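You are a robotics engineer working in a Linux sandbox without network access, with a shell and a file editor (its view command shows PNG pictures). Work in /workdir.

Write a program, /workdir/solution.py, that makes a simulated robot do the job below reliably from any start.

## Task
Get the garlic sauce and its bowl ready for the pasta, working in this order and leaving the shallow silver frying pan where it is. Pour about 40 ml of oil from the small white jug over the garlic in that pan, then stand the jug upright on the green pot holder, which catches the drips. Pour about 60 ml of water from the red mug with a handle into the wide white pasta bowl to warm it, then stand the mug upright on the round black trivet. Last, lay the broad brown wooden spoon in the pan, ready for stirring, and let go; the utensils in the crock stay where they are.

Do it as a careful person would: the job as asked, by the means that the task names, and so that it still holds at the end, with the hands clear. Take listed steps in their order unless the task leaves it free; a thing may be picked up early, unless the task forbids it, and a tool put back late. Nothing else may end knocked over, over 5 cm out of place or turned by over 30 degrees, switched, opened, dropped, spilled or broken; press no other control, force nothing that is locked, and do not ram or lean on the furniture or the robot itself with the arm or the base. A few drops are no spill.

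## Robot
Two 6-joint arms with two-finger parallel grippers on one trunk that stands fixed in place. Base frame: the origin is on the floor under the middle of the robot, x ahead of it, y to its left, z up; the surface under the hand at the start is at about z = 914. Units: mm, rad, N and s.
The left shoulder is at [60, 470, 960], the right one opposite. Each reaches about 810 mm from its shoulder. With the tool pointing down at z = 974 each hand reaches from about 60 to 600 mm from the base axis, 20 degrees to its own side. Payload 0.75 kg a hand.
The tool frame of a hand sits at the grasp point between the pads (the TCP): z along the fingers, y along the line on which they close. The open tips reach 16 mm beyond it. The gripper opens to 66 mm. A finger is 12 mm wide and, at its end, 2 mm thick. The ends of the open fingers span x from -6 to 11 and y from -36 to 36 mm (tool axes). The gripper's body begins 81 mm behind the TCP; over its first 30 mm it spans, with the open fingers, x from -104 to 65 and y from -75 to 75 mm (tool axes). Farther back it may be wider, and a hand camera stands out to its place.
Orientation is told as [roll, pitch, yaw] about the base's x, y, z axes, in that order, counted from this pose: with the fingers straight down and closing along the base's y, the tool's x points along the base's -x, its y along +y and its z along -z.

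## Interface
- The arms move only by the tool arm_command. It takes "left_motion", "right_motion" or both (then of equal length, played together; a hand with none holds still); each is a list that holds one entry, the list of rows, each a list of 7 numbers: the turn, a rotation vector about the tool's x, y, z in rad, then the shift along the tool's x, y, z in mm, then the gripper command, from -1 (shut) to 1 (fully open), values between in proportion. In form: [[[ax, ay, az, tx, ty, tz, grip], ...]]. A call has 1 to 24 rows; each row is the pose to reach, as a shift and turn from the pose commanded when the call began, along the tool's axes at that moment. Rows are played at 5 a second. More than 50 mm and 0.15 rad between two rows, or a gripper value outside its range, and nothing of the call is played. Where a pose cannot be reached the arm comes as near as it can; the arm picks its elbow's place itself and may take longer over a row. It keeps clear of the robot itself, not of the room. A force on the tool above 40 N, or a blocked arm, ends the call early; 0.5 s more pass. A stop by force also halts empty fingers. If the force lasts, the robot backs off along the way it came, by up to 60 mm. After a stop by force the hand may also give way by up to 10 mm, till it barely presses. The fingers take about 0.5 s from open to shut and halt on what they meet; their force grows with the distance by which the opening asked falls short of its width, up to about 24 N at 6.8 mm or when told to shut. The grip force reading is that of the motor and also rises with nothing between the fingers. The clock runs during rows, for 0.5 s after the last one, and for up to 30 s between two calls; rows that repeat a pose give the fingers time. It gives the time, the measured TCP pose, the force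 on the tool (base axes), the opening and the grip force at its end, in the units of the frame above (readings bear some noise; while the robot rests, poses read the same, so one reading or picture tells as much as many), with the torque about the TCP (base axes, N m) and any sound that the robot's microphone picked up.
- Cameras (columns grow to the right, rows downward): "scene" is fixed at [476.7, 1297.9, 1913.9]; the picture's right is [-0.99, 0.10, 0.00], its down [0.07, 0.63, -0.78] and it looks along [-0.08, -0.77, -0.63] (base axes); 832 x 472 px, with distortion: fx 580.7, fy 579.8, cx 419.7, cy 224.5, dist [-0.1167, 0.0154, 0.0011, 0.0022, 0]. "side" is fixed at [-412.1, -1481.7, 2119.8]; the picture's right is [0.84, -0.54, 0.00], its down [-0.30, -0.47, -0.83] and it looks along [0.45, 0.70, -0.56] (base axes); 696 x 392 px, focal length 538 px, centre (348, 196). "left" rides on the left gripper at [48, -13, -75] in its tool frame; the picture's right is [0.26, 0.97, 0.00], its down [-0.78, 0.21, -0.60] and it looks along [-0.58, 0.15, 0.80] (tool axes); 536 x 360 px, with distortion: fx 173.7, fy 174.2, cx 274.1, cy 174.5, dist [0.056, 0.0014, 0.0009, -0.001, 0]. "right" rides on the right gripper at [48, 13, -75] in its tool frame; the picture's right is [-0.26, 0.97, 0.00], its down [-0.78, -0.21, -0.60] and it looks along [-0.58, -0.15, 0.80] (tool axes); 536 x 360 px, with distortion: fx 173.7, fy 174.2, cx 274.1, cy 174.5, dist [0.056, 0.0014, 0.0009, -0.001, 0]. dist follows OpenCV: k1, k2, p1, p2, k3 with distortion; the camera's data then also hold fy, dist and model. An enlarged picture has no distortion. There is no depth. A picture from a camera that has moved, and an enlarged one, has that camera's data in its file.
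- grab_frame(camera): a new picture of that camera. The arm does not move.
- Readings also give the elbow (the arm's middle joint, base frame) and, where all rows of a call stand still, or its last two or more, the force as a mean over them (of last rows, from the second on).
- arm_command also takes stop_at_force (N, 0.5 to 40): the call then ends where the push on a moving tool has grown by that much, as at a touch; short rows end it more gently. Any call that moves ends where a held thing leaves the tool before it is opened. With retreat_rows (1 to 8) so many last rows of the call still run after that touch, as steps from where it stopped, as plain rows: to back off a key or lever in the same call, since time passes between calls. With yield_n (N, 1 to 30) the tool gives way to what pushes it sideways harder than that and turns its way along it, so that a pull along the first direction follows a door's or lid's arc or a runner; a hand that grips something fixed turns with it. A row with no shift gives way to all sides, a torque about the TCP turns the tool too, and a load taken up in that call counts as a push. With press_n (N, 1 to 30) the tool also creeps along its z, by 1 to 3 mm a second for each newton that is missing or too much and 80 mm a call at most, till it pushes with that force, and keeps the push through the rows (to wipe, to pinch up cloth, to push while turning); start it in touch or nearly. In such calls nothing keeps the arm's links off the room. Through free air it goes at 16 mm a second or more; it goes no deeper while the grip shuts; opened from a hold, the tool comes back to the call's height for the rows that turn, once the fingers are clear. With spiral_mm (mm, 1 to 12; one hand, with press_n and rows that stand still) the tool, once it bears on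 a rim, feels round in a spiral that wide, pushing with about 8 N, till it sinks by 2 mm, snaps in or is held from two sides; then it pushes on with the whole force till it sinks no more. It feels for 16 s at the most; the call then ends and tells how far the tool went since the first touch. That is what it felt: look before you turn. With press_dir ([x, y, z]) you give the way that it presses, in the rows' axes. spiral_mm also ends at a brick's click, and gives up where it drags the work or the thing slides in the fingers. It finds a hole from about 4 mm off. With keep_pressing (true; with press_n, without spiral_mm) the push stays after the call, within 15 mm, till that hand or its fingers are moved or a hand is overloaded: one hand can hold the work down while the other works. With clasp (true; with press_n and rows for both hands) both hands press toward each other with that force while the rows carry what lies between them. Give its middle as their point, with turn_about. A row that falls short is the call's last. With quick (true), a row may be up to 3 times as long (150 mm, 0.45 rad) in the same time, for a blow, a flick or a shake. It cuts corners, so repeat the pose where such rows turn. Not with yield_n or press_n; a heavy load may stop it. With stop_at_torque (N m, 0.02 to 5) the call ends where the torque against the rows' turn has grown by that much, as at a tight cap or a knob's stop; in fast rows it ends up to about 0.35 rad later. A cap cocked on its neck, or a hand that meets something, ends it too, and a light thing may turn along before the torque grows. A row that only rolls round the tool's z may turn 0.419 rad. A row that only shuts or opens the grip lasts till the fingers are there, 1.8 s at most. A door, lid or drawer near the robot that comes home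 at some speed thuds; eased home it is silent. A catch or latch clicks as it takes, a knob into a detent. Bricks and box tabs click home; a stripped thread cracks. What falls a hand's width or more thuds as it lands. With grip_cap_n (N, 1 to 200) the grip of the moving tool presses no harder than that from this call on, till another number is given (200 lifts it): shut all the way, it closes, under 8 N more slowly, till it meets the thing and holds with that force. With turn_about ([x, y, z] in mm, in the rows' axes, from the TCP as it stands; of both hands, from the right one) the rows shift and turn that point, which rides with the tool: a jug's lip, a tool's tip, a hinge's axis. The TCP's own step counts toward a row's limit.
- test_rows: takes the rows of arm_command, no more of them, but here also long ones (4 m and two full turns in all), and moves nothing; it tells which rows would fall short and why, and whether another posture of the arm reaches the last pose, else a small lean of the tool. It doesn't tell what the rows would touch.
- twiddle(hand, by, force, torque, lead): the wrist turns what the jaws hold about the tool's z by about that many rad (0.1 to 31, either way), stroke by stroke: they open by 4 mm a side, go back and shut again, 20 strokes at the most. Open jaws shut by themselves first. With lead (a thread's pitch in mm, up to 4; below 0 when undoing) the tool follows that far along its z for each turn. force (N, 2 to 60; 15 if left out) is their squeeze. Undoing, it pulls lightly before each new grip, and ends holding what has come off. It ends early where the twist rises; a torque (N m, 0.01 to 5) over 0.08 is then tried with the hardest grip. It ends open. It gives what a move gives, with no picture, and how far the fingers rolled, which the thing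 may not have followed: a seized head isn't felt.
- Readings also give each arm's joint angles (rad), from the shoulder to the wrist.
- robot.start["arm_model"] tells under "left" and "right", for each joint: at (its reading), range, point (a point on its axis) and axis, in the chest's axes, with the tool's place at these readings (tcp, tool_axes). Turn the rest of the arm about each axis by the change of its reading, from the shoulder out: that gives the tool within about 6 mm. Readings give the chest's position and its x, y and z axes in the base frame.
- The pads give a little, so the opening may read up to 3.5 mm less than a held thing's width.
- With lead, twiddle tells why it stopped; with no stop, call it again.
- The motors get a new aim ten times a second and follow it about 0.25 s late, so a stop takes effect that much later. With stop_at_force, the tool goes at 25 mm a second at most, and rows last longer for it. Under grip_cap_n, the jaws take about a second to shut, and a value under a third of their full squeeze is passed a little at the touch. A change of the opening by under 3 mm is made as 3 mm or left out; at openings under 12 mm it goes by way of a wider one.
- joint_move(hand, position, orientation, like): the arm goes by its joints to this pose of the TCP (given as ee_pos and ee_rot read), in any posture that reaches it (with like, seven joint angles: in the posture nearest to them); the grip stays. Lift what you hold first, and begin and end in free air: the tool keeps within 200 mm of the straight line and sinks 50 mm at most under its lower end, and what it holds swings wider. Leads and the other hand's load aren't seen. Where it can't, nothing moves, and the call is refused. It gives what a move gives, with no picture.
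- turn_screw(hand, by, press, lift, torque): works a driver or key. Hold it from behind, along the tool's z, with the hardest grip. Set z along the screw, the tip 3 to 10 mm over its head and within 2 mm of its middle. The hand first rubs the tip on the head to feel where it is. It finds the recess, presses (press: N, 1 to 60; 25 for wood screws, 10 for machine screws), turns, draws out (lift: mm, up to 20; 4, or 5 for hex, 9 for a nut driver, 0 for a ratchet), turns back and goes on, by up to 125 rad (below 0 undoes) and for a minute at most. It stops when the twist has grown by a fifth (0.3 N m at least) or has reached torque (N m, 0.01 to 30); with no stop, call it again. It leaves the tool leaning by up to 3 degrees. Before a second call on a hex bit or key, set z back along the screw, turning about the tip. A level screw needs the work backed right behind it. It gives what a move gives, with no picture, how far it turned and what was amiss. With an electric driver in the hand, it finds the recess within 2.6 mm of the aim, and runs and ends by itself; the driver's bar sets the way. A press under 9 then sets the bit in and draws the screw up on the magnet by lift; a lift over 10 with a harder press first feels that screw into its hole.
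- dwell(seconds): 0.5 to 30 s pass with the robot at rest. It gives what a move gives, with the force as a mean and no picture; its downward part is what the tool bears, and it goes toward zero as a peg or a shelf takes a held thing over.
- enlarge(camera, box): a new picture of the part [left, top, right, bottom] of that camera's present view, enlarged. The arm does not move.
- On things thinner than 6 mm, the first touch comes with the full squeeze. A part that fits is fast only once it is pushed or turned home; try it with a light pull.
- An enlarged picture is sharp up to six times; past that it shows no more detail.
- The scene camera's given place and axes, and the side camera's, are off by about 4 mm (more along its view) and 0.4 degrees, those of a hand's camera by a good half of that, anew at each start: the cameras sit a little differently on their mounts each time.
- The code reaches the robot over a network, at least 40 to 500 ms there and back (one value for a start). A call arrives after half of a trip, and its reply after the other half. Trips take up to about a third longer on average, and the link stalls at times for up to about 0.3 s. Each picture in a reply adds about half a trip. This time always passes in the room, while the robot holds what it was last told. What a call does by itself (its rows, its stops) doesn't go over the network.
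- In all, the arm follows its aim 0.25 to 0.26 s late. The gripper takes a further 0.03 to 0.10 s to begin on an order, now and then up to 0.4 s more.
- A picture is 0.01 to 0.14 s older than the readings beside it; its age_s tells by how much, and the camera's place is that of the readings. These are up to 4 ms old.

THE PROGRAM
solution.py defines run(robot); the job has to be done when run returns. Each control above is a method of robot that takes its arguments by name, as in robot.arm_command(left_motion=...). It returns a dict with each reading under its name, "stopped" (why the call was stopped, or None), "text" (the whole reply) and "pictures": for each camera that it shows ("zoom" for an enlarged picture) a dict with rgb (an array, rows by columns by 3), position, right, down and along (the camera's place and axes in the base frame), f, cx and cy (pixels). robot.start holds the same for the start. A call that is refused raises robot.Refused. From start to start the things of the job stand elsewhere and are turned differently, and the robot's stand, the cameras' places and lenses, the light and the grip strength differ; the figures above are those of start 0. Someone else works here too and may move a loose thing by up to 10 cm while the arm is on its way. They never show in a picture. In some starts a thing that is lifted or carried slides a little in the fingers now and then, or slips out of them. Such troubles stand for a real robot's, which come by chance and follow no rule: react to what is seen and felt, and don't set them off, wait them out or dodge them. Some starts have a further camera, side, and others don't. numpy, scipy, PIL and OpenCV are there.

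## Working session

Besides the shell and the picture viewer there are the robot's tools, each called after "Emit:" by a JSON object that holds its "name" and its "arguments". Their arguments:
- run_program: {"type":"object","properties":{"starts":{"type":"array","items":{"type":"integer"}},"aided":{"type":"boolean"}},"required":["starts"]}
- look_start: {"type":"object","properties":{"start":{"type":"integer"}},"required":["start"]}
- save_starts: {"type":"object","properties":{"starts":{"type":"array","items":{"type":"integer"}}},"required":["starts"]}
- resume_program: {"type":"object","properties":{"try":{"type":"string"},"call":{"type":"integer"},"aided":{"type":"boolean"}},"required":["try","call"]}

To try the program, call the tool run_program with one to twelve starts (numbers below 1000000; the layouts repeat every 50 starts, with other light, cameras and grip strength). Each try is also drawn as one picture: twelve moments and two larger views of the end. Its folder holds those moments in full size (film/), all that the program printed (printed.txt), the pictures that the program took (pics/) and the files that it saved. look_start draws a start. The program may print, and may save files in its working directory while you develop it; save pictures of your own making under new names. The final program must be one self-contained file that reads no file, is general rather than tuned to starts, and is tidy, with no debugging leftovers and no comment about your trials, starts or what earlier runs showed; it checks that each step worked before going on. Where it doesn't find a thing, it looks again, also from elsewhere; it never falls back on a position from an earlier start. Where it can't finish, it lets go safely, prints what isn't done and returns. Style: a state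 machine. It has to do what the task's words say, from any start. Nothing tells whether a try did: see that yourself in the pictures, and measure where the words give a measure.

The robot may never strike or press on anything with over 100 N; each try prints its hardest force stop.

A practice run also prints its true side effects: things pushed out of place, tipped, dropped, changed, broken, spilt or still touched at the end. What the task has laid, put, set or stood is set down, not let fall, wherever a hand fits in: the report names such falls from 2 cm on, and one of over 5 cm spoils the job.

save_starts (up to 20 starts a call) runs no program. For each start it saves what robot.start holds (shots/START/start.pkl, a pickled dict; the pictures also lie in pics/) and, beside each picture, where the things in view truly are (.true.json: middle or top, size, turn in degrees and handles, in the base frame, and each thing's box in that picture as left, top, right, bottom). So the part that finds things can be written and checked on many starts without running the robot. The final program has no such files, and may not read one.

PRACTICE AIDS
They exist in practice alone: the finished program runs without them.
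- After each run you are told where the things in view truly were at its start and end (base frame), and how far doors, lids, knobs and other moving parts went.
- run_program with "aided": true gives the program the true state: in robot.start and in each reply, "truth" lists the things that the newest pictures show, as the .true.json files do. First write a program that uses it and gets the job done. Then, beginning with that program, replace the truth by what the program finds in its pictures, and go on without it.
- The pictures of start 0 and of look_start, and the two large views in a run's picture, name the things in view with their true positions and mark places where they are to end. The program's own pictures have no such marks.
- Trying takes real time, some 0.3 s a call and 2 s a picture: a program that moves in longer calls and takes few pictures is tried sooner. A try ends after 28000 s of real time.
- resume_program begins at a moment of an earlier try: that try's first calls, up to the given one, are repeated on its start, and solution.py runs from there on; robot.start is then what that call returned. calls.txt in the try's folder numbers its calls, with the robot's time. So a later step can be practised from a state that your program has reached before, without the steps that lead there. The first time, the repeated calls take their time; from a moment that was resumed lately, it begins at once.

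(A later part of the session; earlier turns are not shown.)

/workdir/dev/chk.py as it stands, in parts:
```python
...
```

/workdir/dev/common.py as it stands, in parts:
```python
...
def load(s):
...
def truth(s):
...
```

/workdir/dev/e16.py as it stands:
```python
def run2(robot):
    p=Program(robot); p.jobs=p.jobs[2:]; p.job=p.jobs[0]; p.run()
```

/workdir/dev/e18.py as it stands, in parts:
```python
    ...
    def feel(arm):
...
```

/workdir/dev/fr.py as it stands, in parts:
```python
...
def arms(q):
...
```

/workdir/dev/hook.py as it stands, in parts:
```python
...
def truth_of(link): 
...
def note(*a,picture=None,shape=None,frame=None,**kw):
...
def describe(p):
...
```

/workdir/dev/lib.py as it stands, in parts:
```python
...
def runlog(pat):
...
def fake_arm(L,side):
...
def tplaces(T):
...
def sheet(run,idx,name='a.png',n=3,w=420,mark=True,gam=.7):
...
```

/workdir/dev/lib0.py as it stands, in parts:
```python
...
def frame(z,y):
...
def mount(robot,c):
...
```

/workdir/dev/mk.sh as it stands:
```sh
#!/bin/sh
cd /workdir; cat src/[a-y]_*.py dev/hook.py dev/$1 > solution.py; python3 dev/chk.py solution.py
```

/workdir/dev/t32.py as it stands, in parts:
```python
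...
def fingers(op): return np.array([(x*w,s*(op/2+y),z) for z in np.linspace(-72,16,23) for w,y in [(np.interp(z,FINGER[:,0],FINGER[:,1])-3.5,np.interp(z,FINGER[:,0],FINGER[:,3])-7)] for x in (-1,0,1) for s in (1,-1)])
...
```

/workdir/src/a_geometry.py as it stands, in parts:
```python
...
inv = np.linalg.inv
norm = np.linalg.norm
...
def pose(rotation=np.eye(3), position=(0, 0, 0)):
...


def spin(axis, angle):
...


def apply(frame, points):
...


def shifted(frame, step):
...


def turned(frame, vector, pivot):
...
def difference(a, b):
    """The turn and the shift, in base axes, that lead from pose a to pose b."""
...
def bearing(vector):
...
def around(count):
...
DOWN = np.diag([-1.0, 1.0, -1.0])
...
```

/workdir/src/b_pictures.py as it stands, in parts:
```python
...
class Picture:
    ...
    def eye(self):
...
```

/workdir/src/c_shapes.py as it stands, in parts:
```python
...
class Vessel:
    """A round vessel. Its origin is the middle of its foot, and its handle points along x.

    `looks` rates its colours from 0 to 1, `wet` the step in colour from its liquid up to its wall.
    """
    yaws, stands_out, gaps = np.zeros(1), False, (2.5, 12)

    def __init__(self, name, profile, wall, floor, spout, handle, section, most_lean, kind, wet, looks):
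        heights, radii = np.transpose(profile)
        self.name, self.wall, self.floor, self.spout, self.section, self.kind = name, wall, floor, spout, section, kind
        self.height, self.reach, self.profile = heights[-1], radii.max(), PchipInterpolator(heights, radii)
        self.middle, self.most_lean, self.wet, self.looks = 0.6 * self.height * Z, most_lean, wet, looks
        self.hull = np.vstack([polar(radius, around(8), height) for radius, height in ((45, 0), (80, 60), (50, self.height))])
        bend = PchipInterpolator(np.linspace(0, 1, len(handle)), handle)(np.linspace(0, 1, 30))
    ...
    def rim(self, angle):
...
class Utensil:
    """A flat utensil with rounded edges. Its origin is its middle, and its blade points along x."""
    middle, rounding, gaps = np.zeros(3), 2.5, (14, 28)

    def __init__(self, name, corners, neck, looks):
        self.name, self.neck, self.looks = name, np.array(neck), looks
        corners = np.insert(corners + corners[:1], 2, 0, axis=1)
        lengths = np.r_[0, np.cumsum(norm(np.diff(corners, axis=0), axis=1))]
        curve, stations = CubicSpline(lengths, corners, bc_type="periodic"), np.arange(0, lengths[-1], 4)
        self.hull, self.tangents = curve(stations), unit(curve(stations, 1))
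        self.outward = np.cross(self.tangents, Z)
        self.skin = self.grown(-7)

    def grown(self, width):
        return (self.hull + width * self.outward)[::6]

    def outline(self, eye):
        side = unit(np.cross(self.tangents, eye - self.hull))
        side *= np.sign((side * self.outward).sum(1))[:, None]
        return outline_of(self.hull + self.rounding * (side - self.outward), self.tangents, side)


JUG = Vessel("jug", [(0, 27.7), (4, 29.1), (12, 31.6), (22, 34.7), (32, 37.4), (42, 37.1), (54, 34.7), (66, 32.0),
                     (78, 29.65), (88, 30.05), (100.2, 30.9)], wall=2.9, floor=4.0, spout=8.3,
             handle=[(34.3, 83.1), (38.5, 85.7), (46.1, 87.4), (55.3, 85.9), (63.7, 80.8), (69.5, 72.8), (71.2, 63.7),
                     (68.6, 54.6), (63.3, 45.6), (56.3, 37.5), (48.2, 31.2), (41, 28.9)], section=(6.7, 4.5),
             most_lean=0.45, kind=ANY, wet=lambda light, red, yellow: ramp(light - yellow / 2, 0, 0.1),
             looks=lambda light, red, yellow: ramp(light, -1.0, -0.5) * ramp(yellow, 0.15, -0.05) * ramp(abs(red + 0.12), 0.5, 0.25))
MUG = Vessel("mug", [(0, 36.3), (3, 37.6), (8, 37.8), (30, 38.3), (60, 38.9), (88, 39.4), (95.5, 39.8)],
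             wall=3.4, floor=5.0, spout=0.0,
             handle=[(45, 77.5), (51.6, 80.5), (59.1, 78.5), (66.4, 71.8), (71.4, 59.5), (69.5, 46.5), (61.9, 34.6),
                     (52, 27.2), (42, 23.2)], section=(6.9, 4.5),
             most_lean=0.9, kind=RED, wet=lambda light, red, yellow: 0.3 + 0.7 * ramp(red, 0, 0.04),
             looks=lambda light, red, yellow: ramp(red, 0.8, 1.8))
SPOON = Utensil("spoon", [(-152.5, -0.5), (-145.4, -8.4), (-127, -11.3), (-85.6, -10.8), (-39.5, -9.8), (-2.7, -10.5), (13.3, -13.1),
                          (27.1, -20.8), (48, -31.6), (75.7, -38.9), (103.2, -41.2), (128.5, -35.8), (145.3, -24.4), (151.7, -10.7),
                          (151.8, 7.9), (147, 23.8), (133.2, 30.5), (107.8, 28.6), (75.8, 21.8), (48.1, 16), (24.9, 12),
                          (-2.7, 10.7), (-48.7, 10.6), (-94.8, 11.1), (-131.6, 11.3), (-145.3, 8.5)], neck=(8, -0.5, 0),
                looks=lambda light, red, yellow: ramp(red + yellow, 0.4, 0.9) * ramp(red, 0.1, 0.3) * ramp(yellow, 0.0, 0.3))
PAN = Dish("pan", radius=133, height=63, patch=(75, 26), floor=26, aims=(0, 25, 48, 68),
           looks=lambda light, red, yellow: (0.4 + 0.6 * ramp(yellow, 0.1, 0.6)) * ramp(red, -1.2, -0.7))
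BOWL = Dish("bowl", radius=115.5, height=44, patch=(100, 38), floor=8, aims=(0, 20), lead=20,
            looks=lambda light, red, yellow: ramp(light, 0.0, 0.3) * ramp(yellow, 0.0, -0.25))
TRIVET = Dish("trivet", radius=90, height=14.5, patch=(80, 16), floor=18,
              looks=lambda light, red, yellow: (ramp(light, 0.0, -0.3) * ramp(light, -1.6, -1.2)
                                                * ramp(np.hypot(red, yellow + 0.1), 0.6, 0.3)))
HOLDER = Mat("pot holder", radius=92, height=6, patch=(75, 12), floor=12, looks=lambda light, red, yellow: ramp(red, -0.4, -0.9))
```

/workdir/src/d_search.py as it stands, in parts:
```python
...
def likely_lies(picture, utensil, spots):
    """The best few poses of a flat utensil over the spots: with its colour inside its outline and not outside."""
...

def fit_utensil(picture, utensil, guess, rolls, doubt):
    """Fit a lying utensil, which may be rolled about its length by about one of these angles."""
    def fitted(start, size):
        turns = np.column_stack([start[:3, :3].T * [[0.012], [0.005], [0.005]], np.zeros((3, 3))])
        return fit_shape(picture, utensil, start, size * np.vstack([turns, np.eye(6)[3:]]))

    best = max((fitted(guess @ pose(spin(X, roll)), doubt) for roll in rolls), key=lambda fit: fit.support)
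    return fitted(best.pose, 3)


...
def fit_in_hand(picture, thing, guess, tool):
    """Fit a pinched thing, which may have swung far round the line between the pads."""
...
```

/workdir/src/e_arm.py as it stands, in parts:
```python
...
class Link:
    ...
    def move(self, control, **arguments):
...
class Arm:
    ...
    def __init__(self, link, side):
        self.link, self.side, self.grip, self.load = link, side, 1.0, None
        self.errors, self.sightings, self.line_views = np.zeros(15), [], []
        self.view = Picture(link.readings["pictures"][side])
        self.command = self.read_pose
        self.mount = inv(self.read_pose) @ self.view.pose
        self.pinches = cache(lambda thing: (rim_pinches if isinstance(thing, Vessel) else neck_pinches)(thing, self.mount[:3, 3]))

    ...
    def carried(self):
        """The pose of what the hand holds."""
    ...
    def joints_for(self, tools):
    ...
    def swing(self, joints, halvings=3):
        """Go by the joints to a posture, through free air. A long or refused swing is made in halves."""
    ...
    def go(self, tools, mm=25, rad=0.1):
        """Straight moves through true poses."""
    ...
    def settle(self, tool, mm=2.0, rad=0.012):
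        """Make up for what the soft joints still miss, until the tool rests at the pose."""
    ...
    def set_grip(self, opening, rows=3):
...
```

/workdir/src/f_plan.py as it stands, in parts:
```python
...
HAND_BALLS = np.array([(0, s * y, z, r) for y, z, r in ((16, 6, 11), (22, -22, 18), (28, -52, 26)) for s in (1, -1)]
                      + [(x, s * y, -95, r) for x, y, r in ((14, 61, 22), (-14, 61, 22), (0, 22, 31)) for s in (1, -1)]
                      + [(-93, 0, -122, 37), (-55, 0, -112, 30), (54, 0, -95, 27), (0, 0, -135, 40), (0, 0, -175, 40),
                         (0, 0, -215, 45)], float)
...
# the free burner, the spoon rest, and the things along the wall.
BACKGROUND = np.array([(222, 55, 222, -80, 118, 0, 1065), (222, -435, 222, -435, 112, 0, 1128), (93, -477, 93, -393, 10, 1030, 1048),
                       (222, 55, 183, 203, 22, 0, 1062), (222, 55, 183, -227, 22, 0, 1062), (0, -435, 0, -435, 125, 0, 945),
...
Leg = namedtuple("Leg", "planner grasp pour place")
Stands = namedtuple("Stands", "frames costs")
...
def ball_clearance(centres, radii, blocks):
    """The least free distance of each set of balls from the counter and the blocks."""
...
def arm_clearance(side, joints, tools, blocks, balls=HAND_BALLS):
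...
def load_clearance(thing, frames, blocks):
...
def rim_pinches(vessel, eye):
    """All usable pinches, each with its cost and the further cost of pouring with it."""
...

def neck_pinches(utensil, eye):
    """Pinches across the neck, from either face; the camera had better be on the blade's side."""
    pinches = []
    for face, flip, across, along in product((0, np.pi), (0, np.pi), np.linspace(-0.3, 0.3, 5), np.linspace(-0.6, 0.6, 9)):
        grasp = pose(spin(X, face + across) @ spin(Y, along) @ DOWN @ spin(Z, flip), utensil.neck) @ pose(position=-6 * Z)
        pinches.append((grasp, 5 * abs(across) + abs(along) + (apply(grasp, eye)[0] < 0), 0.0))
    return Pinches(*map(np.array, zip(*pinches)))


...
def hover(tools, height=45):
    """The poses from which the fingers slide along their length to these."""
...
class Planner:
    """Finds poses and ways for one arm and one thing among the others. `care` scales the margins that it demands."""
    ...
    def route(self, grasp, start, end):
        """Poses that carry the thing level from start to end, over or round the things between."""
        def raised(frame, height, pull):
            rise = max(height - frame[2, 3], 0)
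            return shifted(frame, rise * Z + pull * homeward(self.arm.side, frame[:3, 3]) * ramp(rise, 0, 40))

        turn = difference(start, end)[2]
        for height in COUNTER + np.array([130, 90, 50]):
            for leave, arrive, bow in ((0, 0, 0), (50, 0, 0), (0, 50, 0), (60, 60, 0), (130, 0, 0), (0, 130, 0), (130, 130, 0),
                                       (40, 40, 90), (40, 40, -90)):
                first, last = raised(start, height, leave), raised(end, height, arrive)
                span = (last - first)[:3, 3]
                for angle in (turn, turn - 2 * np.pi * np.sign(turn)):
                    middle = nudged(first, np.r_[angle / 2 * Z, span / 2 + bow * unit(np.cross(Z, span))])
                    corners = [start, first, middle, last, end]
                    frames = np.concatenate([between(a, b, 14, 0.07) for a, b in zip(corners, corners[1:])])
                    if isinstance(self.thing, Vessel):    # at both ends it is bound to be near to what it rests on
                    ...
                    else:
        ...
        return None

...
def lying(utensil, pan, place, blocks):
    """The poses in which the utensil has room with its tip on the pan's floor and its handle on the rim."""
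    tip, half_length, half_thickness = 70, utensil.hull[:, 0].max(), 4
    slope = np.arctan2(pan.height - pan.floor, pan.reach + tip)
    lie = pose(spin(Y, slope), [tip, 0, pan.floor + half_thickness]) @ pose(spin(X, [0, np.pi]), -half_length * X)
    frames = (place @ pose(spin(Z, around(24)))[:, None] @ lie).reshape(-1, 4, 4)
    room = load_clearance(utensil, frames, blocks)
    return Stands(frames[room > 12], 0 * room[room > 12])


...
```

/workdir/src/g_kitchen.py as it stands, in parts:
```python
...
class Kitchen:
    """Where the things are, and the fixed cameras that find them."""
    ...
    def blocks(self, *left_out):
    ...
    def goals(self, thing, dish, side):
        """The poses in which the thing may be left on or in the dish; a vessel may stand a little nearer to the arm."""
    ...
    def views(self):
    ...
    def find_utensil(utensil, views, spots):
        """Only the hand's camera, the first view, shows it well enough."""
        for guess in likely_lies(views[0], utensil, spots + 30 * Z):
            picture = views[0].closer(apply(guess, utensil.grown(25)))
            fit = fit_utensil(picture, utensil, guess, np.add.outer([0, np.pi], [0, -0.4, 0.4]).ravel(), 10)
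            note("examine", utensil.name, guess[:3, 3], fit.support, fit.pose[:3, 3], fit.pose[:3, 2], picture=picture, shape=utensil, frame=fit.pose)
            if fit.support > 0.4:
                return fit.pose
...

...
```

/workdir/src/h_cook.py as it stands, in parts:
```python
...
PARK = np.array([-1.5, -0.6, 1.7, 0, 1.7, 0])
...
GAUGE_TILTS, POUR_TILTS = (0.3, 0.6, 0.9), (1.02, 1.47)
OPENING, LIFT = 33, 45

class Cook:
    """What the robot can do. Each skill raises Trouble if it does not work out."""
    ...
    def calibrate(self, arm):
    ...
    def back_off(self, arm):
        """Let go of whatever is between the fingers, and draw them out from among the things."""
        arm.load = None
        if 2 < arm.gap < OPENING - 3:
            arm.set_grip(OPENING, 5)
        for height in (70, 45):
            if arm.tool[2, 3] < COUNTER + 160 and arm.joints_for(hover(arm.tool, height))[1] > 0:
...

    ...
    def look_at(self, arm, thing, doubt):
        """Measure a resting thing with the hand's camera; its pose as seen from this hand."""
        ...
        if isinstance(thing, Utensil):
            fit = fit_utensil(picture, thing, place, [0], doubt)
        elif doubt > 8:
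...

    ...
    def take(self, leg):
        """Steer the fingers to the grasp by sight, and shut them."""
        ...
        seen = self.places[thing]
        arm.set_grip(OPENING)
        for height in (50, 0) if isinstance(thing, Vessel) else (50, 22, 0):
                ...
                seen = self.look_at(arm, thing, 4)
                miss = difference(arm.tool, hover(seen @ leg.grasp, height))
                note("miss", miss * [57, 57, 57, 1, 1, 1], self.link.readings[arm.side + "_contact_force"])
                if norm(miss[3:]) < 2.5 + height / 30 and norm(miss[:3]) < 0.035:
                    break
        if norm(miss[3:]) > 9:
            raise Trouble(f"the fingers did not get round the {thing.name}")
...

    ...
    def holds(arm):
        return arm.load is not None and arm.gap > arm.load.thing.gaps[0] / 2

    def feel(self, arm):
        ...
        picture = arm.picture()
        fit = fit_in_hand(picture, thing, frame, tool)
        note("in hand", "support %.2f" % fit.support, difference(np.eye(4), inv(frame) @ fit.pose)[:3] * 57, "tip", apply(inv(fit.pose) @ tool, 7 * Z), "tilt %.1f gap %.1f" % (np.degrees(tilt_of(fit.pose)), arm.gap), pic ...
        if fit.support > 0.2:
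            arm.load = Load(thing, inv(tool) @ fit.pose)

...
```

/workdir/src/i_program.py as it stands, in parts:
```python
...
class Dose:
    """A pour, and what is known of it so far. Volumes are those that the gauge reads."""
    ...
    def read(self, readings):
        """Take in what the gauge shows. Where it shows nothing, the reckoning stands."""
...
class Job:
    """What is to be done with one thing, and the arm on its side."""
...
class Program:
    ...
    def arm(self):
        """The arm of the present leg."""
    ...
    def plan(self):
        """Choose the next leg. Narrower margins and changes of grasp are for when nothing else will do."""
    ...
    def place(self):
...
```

```bash
cd /workdir; cat > dev/e19.py <<'E'
import os
def variant(n):
    for k in range(1000):
        try: os.mkdir('/tmp/var_%s_%d'%(TAG,k)); return k%n
        except FileExistsError: pass
TAG='d'
V=[[(30,-5,.08,.5,-.17,-1,44),(30,-5,.08,.5,-.17,1,44),(30,-5,.2,.4,-.17,-1,44),(30,-5,.35,.3,-.17,-1,44)],
   [(14,-1.2,.1,.55,0,1,31),(14,-1.2,.2,.45,0,-1,31),(14,-1.2,.3,.35,0,-1,31),(14,-1.2,.45,.3,0,-1,31)]]
def run2(robot):
    global OPENING
    vs=V[variant(len(V))]; Utensil.gaps=(5,45)
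    c=Cook(robot); arm=c.arms['right']; c.arms['left'].swing(PARK); c.calibrate(arm)
    def tr(tag):
        t=truth_of(c.link).get('wooden spoon'); note(tag,t and (t['centre'],t['yaw'],t['tilt']),'gap',arm.gap); return t
    c.places[SPOON]=pose(spin(Y,-np.radians(21))@spin(Z,np.pi/2),[588,-494,943])
    for st,cy,across,along,yaw,cam,OPENING in vs:
        note('TRIAL',st,across,along,cam)
        for flip in (0,np.pi):
            g=pose(spin(Z,yaw)@spin(X,-across)@spin(Y,along)@DOWN@spin(Z,flip),[st,cy,0])@pose(position=-6*Z)
            if g[0,0]*cam>0: break
        leg=Leg(Planner(arm,SPOON,None,0),g,None,None)
        arm.swing(arm.joints_for(hover(c.places[SPOON]@g,120))[0]); c.look_at(arm,SPOON,12); c.look_at(arm,SPOON,6)
        c.take(leg); T=arm.tool; tr('closed')
        up=arm.carried[:3,2]; arm.go(shifted(T,20*up),mm=4); tr('up20'); arm.go(shifted(T,50*up),mm=5); c.feel(arm); tr('up50')
        for k in range(2): arm.go([shifted(T,50*up+[-40,20,20]),shifted(T,50*up)],mm=14)
        c.link.move('dwell',seconds=4); c.feel(arm); tr('shaken')
        if arm.gap<14: break
        arm.go(T,mm=4); arm.settle(T); arm.load=None; arm.set_grip(OPENING,5); arm.go(hover(T,110),mm=8); c.look_at(arm,SPOON,8); tr('back')
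E
dev/mk.sh e19.py
```

```text
(no output)
```

Emit:
{"name": "run_program", "arguments": {"starts": [103,153], "aided": true}}

```text
start 103: the program ran to its end; ended at 217 s after 172 calls; force stops 0; side effects: wooden spoon is still touched; pasta pot is still touched; picture: runs/035_start103/film.png
truly, at the start (base frame, mm): milk jug middle [357.0, 157.0, 964.0], turned -165.0 degrees; frying pan middle [429.0, -192.0, 978.0], turned -118.0 degrees; pot holder middle [410.0, 330.0, 920.0], turned -90.0 degrees; mug middle [535.0, 180.0, 961.0], turned -178.0 degrees; pasta bowl middle [408.0, 608.0, 936.0], turned -95.0 degrees; trivet middle [610.0, 330.0, 923.0], turned -90.0 degrees; wooden spoon middle [588.0, -494.0, 943.0], turned -90.0 degrees; burner grate middle [472.0, -538.0, 922.0], turned -90.0 degrees; front right burner knob middle [303.0, -519.0, 838.0], turned to 0.0 degrees (shut 0.0, open 165.0); back right burner knob middle [303.0, -619.0, 838.0], turned to 0.0 degrees (shut 0.0, open 165.0); oven knob middle [303.0, -317.0, 838.0], turned to 0.0 degrees (shut 0.0, open 265.0); stock pot lid middle [699.0, -538.0, 1094.0], turned 0.0 degrees; back left burner knob middle [303.0, -15.0, 838.0], turned to 0.0 degrees (shut 0.0, open 165.0); stock pot middle [699.0, -538.0, 1003.0], turned 0.0 degrees; burner grate middle [472.0, -100.0, 922.0], turned -90.0 degrees
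truly, at the end (base frame, mm): milk jug middle [357.0, 157.0, 964.0], turned -165.0 degrees; frying pan middle [429.0, -192.0, 978.0], turned -118.0 degrees; pot holder middle [410.0, 330.0, 920.0], turned -90.0 degrees; mug middle [535.0, 180.0, 961.0], turned -178.0 degrees; pasta bowl middle [408.0, 608.0, 936.0], turned -95.0 degrees; trivet middle [610.0, 330.0, 923.0], turned -90.0 degrees; wooden spoon middle [579.0, -487.0, 956.0], turned -107.0 degrees; burner grate middle [696.0, -538.0, 922.0], turned 90.0 degrees; stock pot middle [702.0, -540.0, 1003.0], turned -1.0 degrees; burner grate middle [468.0, -539.0, 922.0], turned -89.0 degrees; spoon rest middle [703.0, -318.0, 930.0], turned -19.0 degrees; stock pot lid middle [702.0, -540.0, 1094.0], turned -1.0 degrees; front right burner knob middle [303.0, -519.0, 838.0], turned to 0.0 degrees (shut 0.0, open 165.0); oven knob middle [303.0, -317.0, 838.0], turned to 0.0 degrees (shut 0.0, open 265.0); back right burner knob middle [303.0, -619.0, 838.0], turned to 0.0 degrees (shut 0.0, open 165.0); saucepan middle [686.0, -176.0, 993.0], turned -114.0 degrees
truly, parts that move: front right burner knob turns from 0 (shut) to 165 (open) degrees: 0 at the start, 0 to 0 on the way, 0 at the end; back right burner knob turns from 0 (shut) to 165 (open) degrees: 0 at the start, 0 to 0 on the way, 0 at the end; oven knob turns from 0 (shut) to 265 (open) degrees: 0 at the start, 0 to 0 on the way, 0 at the end; back left burner knob turns from 0 (shut) to 165 (open) degrees: 0 at the start, 0 to 0 on the way, 0 at the end; front left burner knob turns from 0 (shut) to 165 (open) degrees: 0 at the start, 0 to 0 on the way, 0 at the end
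Traceback (most recent call last):
  File "solution.py", line 1873, in run2
    c.take(leg); T=arm.tool; tr('closed')
    ~~~~~~^^^^^
  File "solution.py", line 1461, in take
    raise Trouble(f"the fingers missed the {thing.name}")
<run_path>.Trouble: the fingers missed the spoon

start 153: the program ran to its end; ended at 60 s after 45 calls; force stops 0; side effects: front right grate is still touched; picture: runs/035_start153/film.png
truly, at the start (base frame, mm): milk jug middle [357.0, 157.0, 964.0], turned -165.0 degrees; frying pan middle [429.0, -192.0, 978.0], turned -118.0 degrees; pot holder middle [410.0, 330.0, 920.0], turned -90.0 degrees; mug middle [535.0, 180.0, 961.0], turned -178.0 degrees; pasta bowl middle [408.0, 608.0, 936.0], turned -95.0 degrees; trivet middle [610.0, 330.0, 923.0], turned -90.0 degrees; wooden spoon middle [588.0, -494.0, 943.0], turned -90.0 degrees; burner grate middle [472.0, -538.0, 922.0], turned -90.0 degrees; front right burner knob middle [303.0, -519.0, 838.0], turned to 0.0 degrees (shut 0.0, open 165.0); back right burner knob middle [303.0, -619.0, 838.0], turned to 0.0 degrees (shut 0.0, open 165.0); oven knob middle [303.0, -317.0, 838.0], turned to 0.0 degrees (shut 0.0, open 265.0); back left burner knob middle [303.0, -15.0, 838.0], turned to 0.0 degrees (shut 0.0, open 165.0); stock pot lid middle [699.0, -538.0, 1094.0], turned 0.0 degrees; burner grate middle [472.0, -100.0, 922.0], turned -90.0 degrees; stock pot middle [699.0, -538.0, 1003.0], turned 0.0 degrees
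truly, at the end (base frame, mm): milk jug middle [357.0, 157.0, 964.0], turned -165.0 degrees; frying pan middle [429.0, -192.0, 978.0], turned -118.0 degrees; pot holder middle [410.0, 330.0, 920.0], turned -90.0 degrees; mug middle [535.0, 180.0, 961.0], turned -178.0 degrees; pasta bowl middle [408.0, 608.0, 936.0], turned -95.0 degrees; trivet middle [610.0, 330.0, 923.0], turned -90.0 degrees; wooden spoon middle [577.0, -488.0, 940.0], turned -81.0 degrees; burner grate middle [468.0, -538.0, 922.0], turned -89.0 degrees; burner grate middle [696.0, -538.0, 922.0], turned 90.0 degrees; stock pot middle [699.0, -538.0, 1003.0], turned 0.0 degrees; spoon rest middle [711.0, -348.0, 930.0], turned -1.0 degrees; stock pot lid middle [699.0, -538.0, 1094.0], turned 0.0 degrees; front right burner knob middle [303.0, -519.0, 838.0], turned to 0.0 degrees (shut 0.0, open 165.0); oven knob middle [303.0, -317.0, 838.0], turned to 0.0 degrees (shut 0.0, open 265.0); back right burner knob middle [303.0, -619.0, 838.0], turned to 0.0 degrees (shut 0.0, open 165.0); saucepan middle [684.0, -175.0, 993.0], turned -115.0 degrees
truly, parts that move: front right burner knob turns from 0 (shut) to 165 (open) degrees: 0 at the start, 0 to 0 on the way, 0 at the end; back right burner knob turns from 0 (shut) to 165 (open) degrees: 0 at the start, 0 to 0 on the way, 0 at the end; oven knob turns from 0 (shut) to 265 (open) degrees: 0 at the start, 0 to 0 on the way, 0 at the end; back left burner knob turns from 0 (shut) to 165 (open) degrees: 0 at the start, 0 to 0 on the way, 0 at the end; front left burner knob turns from 0 (shut) to 165 (open) degrees: 0 at the start, 0 to 0 on the way, 0 at the end
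Traceback (most recent call last):
  File "solution.py", line 1451, in take
    seen = self.look_at(arm, thing, 4)
  File "solution.py", line 1429, in look_at
    raise Trouble(f"the {thing.name} is not where it was")
<run_path>.Trouble: the spoon is not where it was
```

```bash
cd /workdir; for d in runs/035*; do echo $d; grep -v -e dish -e 'examine [jm]' -e STATE -e 'look' $d/notes.txt | cut -c10-130 | awk '/^miss/{m=$0;next} /^gap/{print m} {print}' ; done
```

```text
runs/035_start103
TRIAL 30 0.08 0.5 -1 
miss [ 0.07  0.43 -0.24 -0.48 -2.89 -6.56] [-2.7, 6.5, 22.3] 
gap 37.2 
closed ([590.0, -497.0, 943.0], -91.0, 24) gap 37.2 
up20 ([581.0, -496.0, 961.0], -91.0, 23) gap 37.2 
in hand support 0.53 [-0.76  0.38 -1.33] tip [30.99 -5.34  3.72] tilt 18.8 gap 37.2 #13
up50 ([574.0, -496.0, 990.0], -91.0, 23) gap 37.2 
in hand support 0.56 [-0.32 -0.11 -0.11] tip [30.93 -4.84  4.18] tilt 19.2 gap 36.9 #14
shaken ([576.0, -496.0, 986.0], -92.0, 23) gap 36.9 
back ([591.0, -497.0, 942.0], -91.0, 18) gap 43.9 
TRIAL 30 0.08 0.5 1 
miss [-0.08  0.27 -0.   -0.85 -0.39 -2.29] [3.0, 1.9, 11.2] 
gap 34.8 
closed ([590.0, -497.0, 942.0], -90.0, 19) gap 34.8 
up20 ([583.0, -496.0, 960.0], -90.0, 19) gap 34.8 
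in hand support 0.43 [-0.31 -0.56 -0.85] tip [29.45 -4.83  0.73] tilt 17.7 gap 34.8 #24
up50 ([575.0, -496.0, 989.0], -90.0, 19) gap 34.8 
in hand support 0.41 [ 0.06 -0.02  0.22] tip [29.55 -5.05  1.24] tilt 17.7 gap 34.8 #25
shaken ([576.0, -497.0, 986.0], -90.0, 19) gap 34.8 
back ([589.0, -497.0, 942.0], -90.0, 18) gap 43.7 
TRIAL 30 0.2 0.4 -1 
miss [ 0.28  0.11 -0.45 -0.88  0.62 -3.74] [-3.0, -0.9, 15.4] 
gap 35.6 
closed ([591.0, -498.0, 942.0], -92.0, 21) gap 35.6 
up20 ([581.0, -496.0, 957.0], -93.0, 21) gap 34.8 
in hand support 0.55 [ 0.1  -1.28 -2.57] tip [29.19 -5.17  1.  ] tilt 18.3 gap 34.8 #35
up50 ([572.0, -496.0, 987.0], -93.0, 21) gap 34.8 
in hand support 0.45 [-0.   -0.84 -4.14] tip [28.99 -6.09  1.91] tilt 18.8 gap 33.5 #36
shaken ([572.0, -496.0, 982.0], -97.0, 21) gap 33.5 
back ([588.0, -496.0, 944.0], -98.0, 5) gap 44.2 
TRIAL 30 0.35 0.3 -1 
miss [-0.12  1.26  0.11  0.15 -0.92 -0.4 ] [-22.4, -1.2, 3.9] 
gap 3.1 
runs/035_start153
TRIAL 14 0.1 0.55 1 
```

```bash
cd /workdir; export OMP_NUM_THREADS=1; cat > dev/t35.py <<'E'
from lib import *
L=runlog('033_start3'); arm=fake_arm(L,'right'); arm.errors*=0
F0=pose(spin(Y,-np.radians(21))@spin(Z,np.pi/2),[588,-494,943])
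K=Kitchen.__new__(Kitchen); K.places=tplaces(truth(3)); K.stove=K.places[PAN]
B=K.blocks(SPOON); goals=K.goals(SPOON,PAN,'right'); G=goals.frames[goals.frames[:,2,2]>0]
for flip in (0,np.pi):
    g=pose(spin(Z,-.17)@spin(X,-.08)@spin(Y,.5)@DOWN@spin(Z,flip),[30,-5,0])@pose(position=-9*Z)
    T=F0@g; print('cam',np.sign(g[0,0]),'camera at',apply(T,[60,13,-88]),'rail corner',apply(T,[[28,75,-81],[-28,75,-81],[28,-75,-81],[-28,-75,-81]]).round().tolist(), arm.joints_for(T)[0])
    for F in G:
        T=F@g; j,sl=arm.joints_for(T); cl=[ball_clearance(apply(T,b[None,:3]),b[3],B) for b in HAND_BALLS[6:]]
        print('%4.0f'%np.degrees(bearing(F[:3,0])),j,'%.2f clear %.0f ball %d'%(sl,min(cl),6+np.argmin(cl)),'%.0f'%arm_clearance('right',j,T,B,HAND_BALLS[6:]))
E
cd dev; python3 t35.py; cat > t31.py <<'E'
from lib import *
L=runlog('035_start103'); print([(i,l.get('note')) for i,l in enumerate(L)][:26])
sheet(L,[5,8,12,13,22,24],n=3,w=520)
E
python3 t31.py
```

```text
cam -1.0 camera at [ 531.09 -466.33 1041.64] rail corner [[489.0, -432.0, 997.0], [508.0, -384.0, 976.0], [622.0, -457.0, 1061.0], [642.0, -409.0, 1040.0]] [ 0.22  0.49  1.36 -0.63  1.16 -0.84]
-120 [0.68 0.46 1.37 0.35 0.69 2.77] 0.28 clear -13 ball 12 -13
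-105 [0.64 0.49 1.32 0.54 0.84 2.4 ] 0.65 clear -29 ball 12 -29
 -90 [0.61 0.54 1.23 0.64 1.03 2.13] 0.68 clear -15 ball 12 -15
 -75 [0.59 0.61 1.11 0.68 1.24 1.92] 0.61 clear -3 ball 12 -3
 -60 [0.58 0.7  0.95 0.69 1.46 1.75] 0.52 clear -2 ball 12 -2
 -45 [0.57 0.82 0.74 0.68 1.71 1.61] 0.41 clear -3 ball 12 -3
 -30 [0.58 1.01 0.37 0.68 2.   1.52] 0.07 clear -10 ball 12 -10
 -15 [0.6  1.1  0.2  0.65 2.21 1.36] -0.21 clear -26 ball 12 -26
   0 [0.62 1.11 0.2  0.55 2.34 1.1 ] -0.31 clear -36 ball 12 -36
  15 [0.65 1.11 0.2  0.4  2.44 0.81] -0.39 clear -39 ball 12 -39
  30 [0.68 1.12 0.2  0.19 2.5  0.47] -0.45 clear -34 ball 12 -34
  45 [ 0.72  1.12  0.2  -0.05  2.51  0.09] -0.47 clear -23 ball 12 -23
  90 [ 0.81  1.11  0.2  -0.6   2.28 -0.86] -0.33 clear -3 ball 12 -3
 105 [ 0.84  1.1   0.2  -0.68  2.15 -1.1 ] -0.23 clear -3 ball 12 -3
 120 [ 0.86  1.1   0.2  -0.72  2.01 -1.31] -0.11 clear -2 ball 12 -2
cam 1.0 camera at [ 595.6  -367.7  1007.21] rail corner [[642.0, -409.0, 1040.0], [622.0, -457.0, 1061.0], [508.0, -384.0, 976.0], [489.0, -432.0, 997.0]] [ 0.22  0.49  1.36 -0.63  1.16  2.3 ]
-120 [ 0.68  0.46  1.37  0.35  0.69 -0.37] 0.59 clear 33 ball 14 33
-105 [ 0.64  0.49  1.32  0.54  0.84 -0.74] 0.73 clear 28 ball 14 28
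 -90 [ 0.61  0.54  1.23  0.64  1.03 -1.02] 0.68 clear 26 ball 9 26
 -75 [ 0.59  0.61  1.11  0.68  1.24 -1.22] 0.61 clear 24 ball 7 24
 -60 [ 0.58  0.7   0.95  0.69  1.46 -1.39] 0.52 clear 20 ball 7 20
 -45 [ 0.57  0.82  0.74  0.68  1.71 -1.54] 0.41 clear 21 ball 7 21
 -30 [ 0.58  1.01  0.37  0.68  2.   -1.62] 0.07 clear 26 ball 7 21
 -15 [ 0.6   1.1   0.2   0.65  2.21 -1.79] -0.21 clear 20 ball 16 1
   0 [ 0.62  1.11  0.2   0.55  2.34 -2.04] -0.31 clear 18 ball 16 -0
  15 [ 0.65  1.11  0.2   0.4   2.44 -2.33] -0.39 clear 18 ball 16 2
  30 [ 0.68  1.12  0.2   0.19  2.5  -2.68] -0.45 clear 20 ball 14 7
  45 [ 0.72  1.12  0.2  -0.05  2.51 -3.05] -0.47 clear 22 ball 6 16
  90 [ 0.81  1.11  0.2  -0.6   2.28  2.28] -0.33 clear 13 ball 6 13
 105 [ 0.84  1.1   0.2  -0.68  2.15  2.05] -0.23 clear 19 ball 8 19
 120 [ 0.86  1.1   0.2  -0.72  2.01  1.83] -0.11 clear 25 ball 8 25
[(0, None), (1, None), (2, None), (3, None), (4, None), (5, 'look'), (6, 'look'), (7, 'look'), (8, 'look'), (9, 'look'), (10, 'look'), (11, 'look'), (12, 'look'), (13, 'in hand'), (14, 'in hand'), (15, 'look'), (16, 'look'), (17, 'look'), (18, 'look'), (19, 'look'), (20, 'look'), (21, 'look'), (22, 'look'), (23, 'look'), (24, 'in hand'), (25, 'in hand')]
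```

View /workdir/viz/a.png

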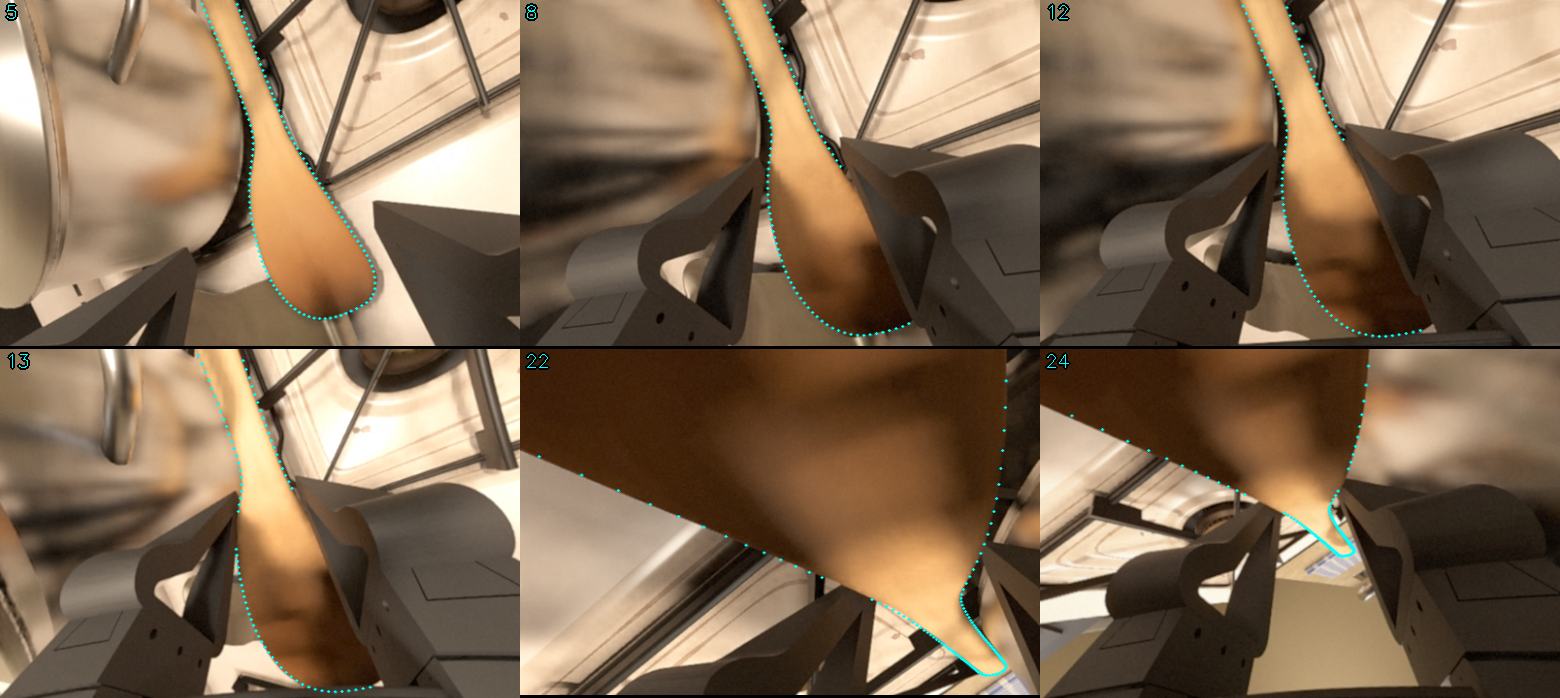

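```bash
cd /workdir; export OMP_NUM_THREADS=1; python3 - <<'E'
def sub(f,a,b):
    s=open('src/'+f).read(); assert s.count(a)==1,(f,a,s.count(a)); open('src/'+f,'w').write(s.replace(a,b))
sub('c_shapes.py','yaws, stands_out, gaps = np.zeros(1), False, (2.5, 12)','yaws, stands_out, opening, gaps = np.zeros(1), False, 33, (2.5, 12)')
sub('c_shapes.py','''    """A flat utensil with rounded edges. Its origin is its middle, and its blade points along x."""
    middle, rounding, gaps = np.zeros(3), 2.5, (14, 28)

    def __init__(self, name, corners, neck, looks):
        self.name, self.neck, self.looks = name, np.array(neck), looks
''','''    """A flat utensil with rounded edges. Its origin is its middle, and its blade points along x.

    `neck` is the pose at which it balances, with x halfway between the directions of the two edges there.
    """
    middle, rounding, opening, gaps = np.zeros(3), 2.5, 43, (18, 42)

    def __init__(self, name, corners, neck, looks):
        self.name, self.neck, self.looks = name, neck, looks
''')
sub('c_shapes.py','''(-145.3, 8.5)], neck=(8, -0.5, 0),
''','''(-145.3, 8.5)],
                neck=pose(spin(Z, -0.15), (30, -5, 0)),
''')
sub('f_plan.py','''    """Pinches across the neck, from either face; the camera had better be on the blade's side."""
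    pinches = []
    for face, flip, across, along in product((0, np.pi), (0, np.pi), np.linspace(-0.3, 0.3, 5), np.linspace(-0.6, 0.6, 9)):
        grasp = pose(spin(X, face + across) @ spin(Y, along) @ DOWN @ spin(Z, flip), utensil.neck) @ pose(position=-6 * Z)
        pinches.append((grasp, 5 * abs(across) + abs(along) + (apply(grasp, eye)[0] < 0), 0.0))
''','''    """Pinches across the neck, from either face. A pinch that leans across lets the utensil roll in the fingers."""
    pinches = []
    for face, flip, across, along in product((0, np.pi), (0, np.pi), (0, 0.08, -0.08, 0.18, -0.18, 0.33, -0.33), np.linspace(-0.52, 0.52, 7)):
        grasp = utensil.neck @ pose(spin(X, face + across) @ spin(Y, along) @ DOWN @ spin(Z, flip)) @ pose(position=-8 * Z)
        pinches.append((grasp, 25 * max(abs(across) - 0.08, 0) + abs(across) + abs(along) / 2, 0.0))
''')
sub('f_plan.py','def neck_pinches(utensil, eye):','def neck_pinches(utensil):')
sub('e_arm.py','cache(lambda thing: (rim_pinches if isinstance(thing, Vessel) else neck_pinches)(thing, self.mount[:3, 3]))','cache(lambda thing: rim_pinches(thing, self.mount[:3, 3]) if isinstance(thing, Vessel) else neck_pinches(thing))')
sub('f_plan.py','(222, -435, 222, -435, 112, 0, 1128)','(222, -435, 222, -435, 96, 0, 1128)')
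sub('f_plan.py','COUNTER + np.array([130, 90, 50])','COUNTER + np.array([130, 90, 50, 185])')
sub('f_plan.py','''    """The poses in which the utensil has room with its tip on the pan's floor and its handle on the rim."""
    tip, half_length, half_thickness = 70, utensil.hull[:, 0].max(), 4
    slope = np.arctan2(pan.height - pan.floor, pan.reach + tip)
    lie = pose(spin(Y, slope), [tip, 0, pan.floor + half_thickness]) @ pose(spin(X, [0, np.pi]), -half_length * X)
    frames = (place @ pose(spin(Z, around(24)))[:, None] @ lie).reshape(-1, 4, 4)
    room = load_clearance(utensil, frames, blocks)
    return Stands(frames[room > 12], 0 * room[room > 12])
''','''    """The poses in which the utensil has room with its tip on the pan's floor and its handle on the rim; flat is best."""
    tip, half_length, half_thickness = 80, utensil.hull[:, 0].max(), 4
    slope, rolls = np.arctan2(pan.height - pan.floor, pan.reach + tip), np.setdiff1d(np.arange(-6, 6), [-3, 3]) * np.pi / 6
    lies = pose(spin(Y, slope), tip * X) @ pose(spin(X, rolls), -half_length * X)
    lies = shifted(lies, np.outer(pan.floor + half_thickness - apply(lies, utensil.hull)[..., 2].min(1), Z))
    frames = (place @ pose(spin(Z, around(24)))[:, None] @ lies).reshape(-1, 4, 4)
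    roomy = load_clearance(utensil, frames, blocks) > 12
    return Stands(frames[roomy], np.tile(6 * np.sin(rolls) ** 2, 24)[roomy])
''')
sub('g_kitchen.py','''        for guess in likely_lies(views[0], utensil, spots + 30 * Z):
            picture = views[0].closer(apply(guess, utensil.grown(25)))
            fit = fit_utensil(picture, utensil, guess, np.add.outer([0, np.pi], [0, -0.4, 0.4]).ravel(), 10)
''','''        for guess in likely_lies(views[0], utensil, spots + 30 * Z):
            picture = views[0].closer(apply(guess, utensil.grown(40)))
            variants = product((0, np.pi), (0, -0.4, 0.4), (0, -35, 35))
            fit = fit_utensil(picture, utensil, [guess @ pose(spin(X, face + roll), slide * X) for face, roll, slide in variants], 10)
''')
sub('g_kitchen.py','if fit.support > 0.4:','if fit.support > 0.45:')
sub('d_search.py','''def fit_utensil(picture, utensil, guess, rolls, doubt):
    """Fit a lying utensil, which may be rolled about its length by about one of these angles."""
''','''def fit_utensil(picture, utensil, guesses, doubt):
    """Fit a utensil that lies about as in one of the guesses."""
''')
sub('d_search.py','fitted(guess @ pose(spin(X, roll)), doubt) for roll in rolls','fitted(guess, doubt) for guess in guesses')
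sub('h_cook.py','fit_utensil(picture, thing, place, [0], doubt)','fit_utensil(picture, thing, [place], doubt)')
sub('h_cook.py','OPENING, LIFT = 33, 45','LIFT = 45')
sub('h_cook.py','''        arm.load = None
        if 2 < arm.gap < OPENING - 3:
            arm.set_grip(OPENING, 5)
''','''        arm.load = None
        if arm.grip == -1 and arm.gap > 2:
            arm.set_grip(max(arm.gap + 10, Vessel.opening), 5)
''')
sub('h_cook.py','arm.set_grip(OPENING)','arm.set_grip(thing.opening)')
sub('h_cook.py','''                miss = difference(arm.tool, hover(seen @ leg.grasp, height))
''','''                miss = difference(np.eye(4), inv(arm.tool) @ hover(seen @ leg.grasp, height))
''')
sub('h_cook.py','if norm(miss[3:]) < 2.5 + height / 30 and','if norm(miss[3:] * [1, 1, 0.6]) < 2.5 + height / 30 and')
sub('h_cook.py','if norm(miss[3:]) > 9:','if norm(miss[3:]) > 7:')
sub('h_cook.py','arm.gap > arm.load.thing.gaps[0] / 2','arm.gap > 1.5')
sub('h_cook.py','''        fit = fit_in_hand(picture, thing, frame, tool)
''','''        guesses = [frame]
        if isinstance(thing, Utensil) and arm.gap < 14 and abs(arm.load.in_tool[1, 2]) < 0.7:    # it has rolled onto its faces
            guesses = [turned(frame, roll * frame[:3, 0], apply(tool, 7 * Z)) for roll in (1.4, -1.4)]
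        fit = max((fit_in_hand(picture, thing, guess, tool) for guess in guesses), key=lambda fit: fit.support)
''')
sub('h_cook.py','if fit.support > 0.2:','if fit.support > 0.25 or len(guesses) > 1:')
E
cat > dev/t36.py <<'E'
from lib import *
exec(open('/workdir/dev/hook.py').read().split('def describe')[1].join(['def describe','']).split('run2=run')[0])
def note(*a,**k): pass
L=runlog('033_start3'); L2=runlog('029_start*')
def program(s,noise=0,rng=np.random.default_rng(0)):
    p=Program.__new__(Program); p.arms={'right':fake_arm(L,'right'),'left':fake_arm(L,'left')}
    for a in p.arms.values(): a.errors*=0
    K=p.kitchen=Kitchen.__new__(Kitchen); K.places=p.places=tplaces(truth(s)); K.stove=K.places[PAN]
    p.jobs=[Job(JUG,"left",HOLDER,Dose("oil",PAN,40,102,13)),Job(MUG,"left",TRIVET,Dose("water",BOWL,60,117,13)),Job(SPOON,"right",PAN)]; p.leg=None; p.park=lambda:None
    return p
if __name__=='__main__':
  rng=np.random.default_rng(0); seen=Counter()
  for s in range(40):
    d=tuple(np.array(truth(s)['frying pan']['centre'][:2],int)-[429,-192]); seen[d]+=1
    if seen[d]>2: continue
    p=program(s); P=p.places; P[JUG]=shifted(P[HOLDER],12*Z); P[MUG]=shifted(P[TRIVET],18*Z); n=rng.normal(size=2)*6
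    P[SPOON]=pose(spin(Y,-np.radians(21))@spin(Z,np.pi/2),[588+d[0]+n[0],-494+d[1]+n[1],943]); p.job=p.jobs[2]; t=time.time()
    try: p.plan(); g=p.leg.grasp; print(s,*d,n.round(),'care',p.leg.planner.care,describe(p.leg),'roll %.2f'%p.leg.place[2,1],'%.1fs'%(time.time()-t))
    except Trouble as e: print(s,*d,e)
E
cd dev; python3 t36.py
```

```text
Traceback (most recent call last):
  File "/workdir/dev/t36.py", line 18, in <module>
    try: p.plan(); g=p.leg.grasp; print(s,*d,n.round(),'care',p.leg.planner.care,describe(p.leg),'roll %.2f'%p.leg.place[2,1],'%.1fs'%(time.time()-t))
         ~~~~~~^^
  File "/workdir/src/i_program.py", line 151, in plan
    note("plan", care, regrasps, cost, describe(leg))
    ^^^^
NameError: name 'note' is not defined. Did you mean: 'None'?
```

```bash
cd /workdir/dev; export OMP_NUM_THREADS=1; cat >> lib.py <<'E'
exec('def describe'+open('/workdir/dev/hook.py').read().split('def describe')[1].split('run2=run')[0])
VERBOSE=[]
def note(*a,**k):
    if VERBOSE: print(*a)
E
sed -i '2,3d' t36.py; sed -i "s/; L2=runlog('029_start\*')//" t36.py; python3 t36.py
```

```text
0 -50 -50 [ 1. -1.] care 1 right axis [-0.5   0.01 -0.87] cam 110 place [ 462.12 -213.82  970.1 ] yaw 120 roll 0.00 0.8s
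1 -50 0 [4. 1.] care 1 right axis [-0.5   0.01 -0.87] cam 110 place [427.   -32.77 970.1 ] yaw -90 roll 0.00 0.8s
2 150 -50 [-3.  2.] care -0.5 right axis [-0.22 -0.29 -0.93] cam 92 place [627.   -82.77 997.63] yaw -90 roll 0.85 3.0s
3 0 0 [8. 6.] care 1 right axis [-0.5   0.01 -0.87] cam 110 place [477.   -32.77 970.1 ] yaw -90 roll 0.00 0.8s
4 0 50 [-4. -8.] care 1 right axis [-0.5   0.01 -0.87] cam 110 place [ 512.12 -113.82  982.07] yaw 120 roll -0.49 0.8s
5 0 0 [-4.  0.] care 1 right axis [-0.5   0.01 -0.87] cam 110 place [477.   -32.77 970.1 ] yaw -90 roll 0.00 1.1s
8 0 50 [-14.  -1.] care 1 right axis [-0.5   0.01 -0.87] cam 110 place [ 512.12 -113.82  982.07] yaw 120 roll -0.49 1.8s
9 -50 50 [-7. -4.] care 1 right axis [-0.5   0.01 -0.87] cam 110 place [427.    17.23 970.1 ] yaw -90 roll 0.00 0.8s
10 -50 0 [-3. -2.] care 1 right axis [-0.5   0.01 -0.87] cam 110 place [427.   -32.77 970.1 ] yaw -90 roll 0.00 0.9s
12 50 50 [2. 6.] care 0.5 right axis [-0.5   0.01 -0.87] cam 110 place [545.18  14.84 983.67] yaw -105 roll 0.49 2.8s
16 -50 -50 [-1.  8.] care 1 right axis [-0.49  0.07 -0.87] cam 109 place [408.82 -85.16 970.1 ] yaw -75 roll 0.00 0.9s
21 50 50 [-4.  2.] care 0.5 right axis [-0.5   0.01 -0.87] cam 110 place [545.18  14.84 983.67] yaw -105 roll 0.49 3.1s
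24 50 -150 [5. 1.] care 1 right axis [-0.5   0.01 -0.87] cam 110 place [ 562.12 -313.82  970.1 ] yaw 120 roll 0.00 0.8s
25 0 -100 [-4. -6.] care 1 right axis [-0.5   0.01 -0.87] cam 110 place [ 512.12 -263.82  970.1 ] yaw 120 roll 0.00 0.8s
30 100 -100 [-3.  1.] care 1 right axis [-0.36 -0.12 -0.93] cam 102 place [ 612.12 -142.18  983.67] yaw -120 roll 0.49 0.8s
31 -50 50 [-6. -1.] care 1 right axis [-0.49  0.07 -0.87] cam 109 place [408.82  14.84 970.1 ] yaw -75 roll 0.00 0.8s
39 50 0 [-1.  3.] care 1 right axis [-0.5   0.01 -0.87] cam 110 place [ 562.12 -163.82  982.07] yaw 120 roll -0.49 1.0s
```

```bash
cd /workdir; dev/mk.sh e16.py; cat > dev/nn.sh <<'E'
#!/bin/sh
# condensed notes of a run
for d in /workdir/runs/$1*; do echo "== $d"; grep -v -e ' dish ' -e 'examine [jm]' -e 'plan .* inf None' -e ' gauge ' $d/notes.txt | cut -c1-4,10-${2:-150} | awk '/^ *[0-9]+ (miss|lower)/{m=$0;next} /look [a-z]+ support/{l=$0;if(!t)print;next} /STATE TAKE/{t=1;next} /STATE (PLAN|APPROACH|SURVEY)/{next} {if(m&&!/look/){if(t)print l; print m};m="";t=0;print}' ; done
E
chmod +x dev/nn.sh
```

```text
(no output)
```

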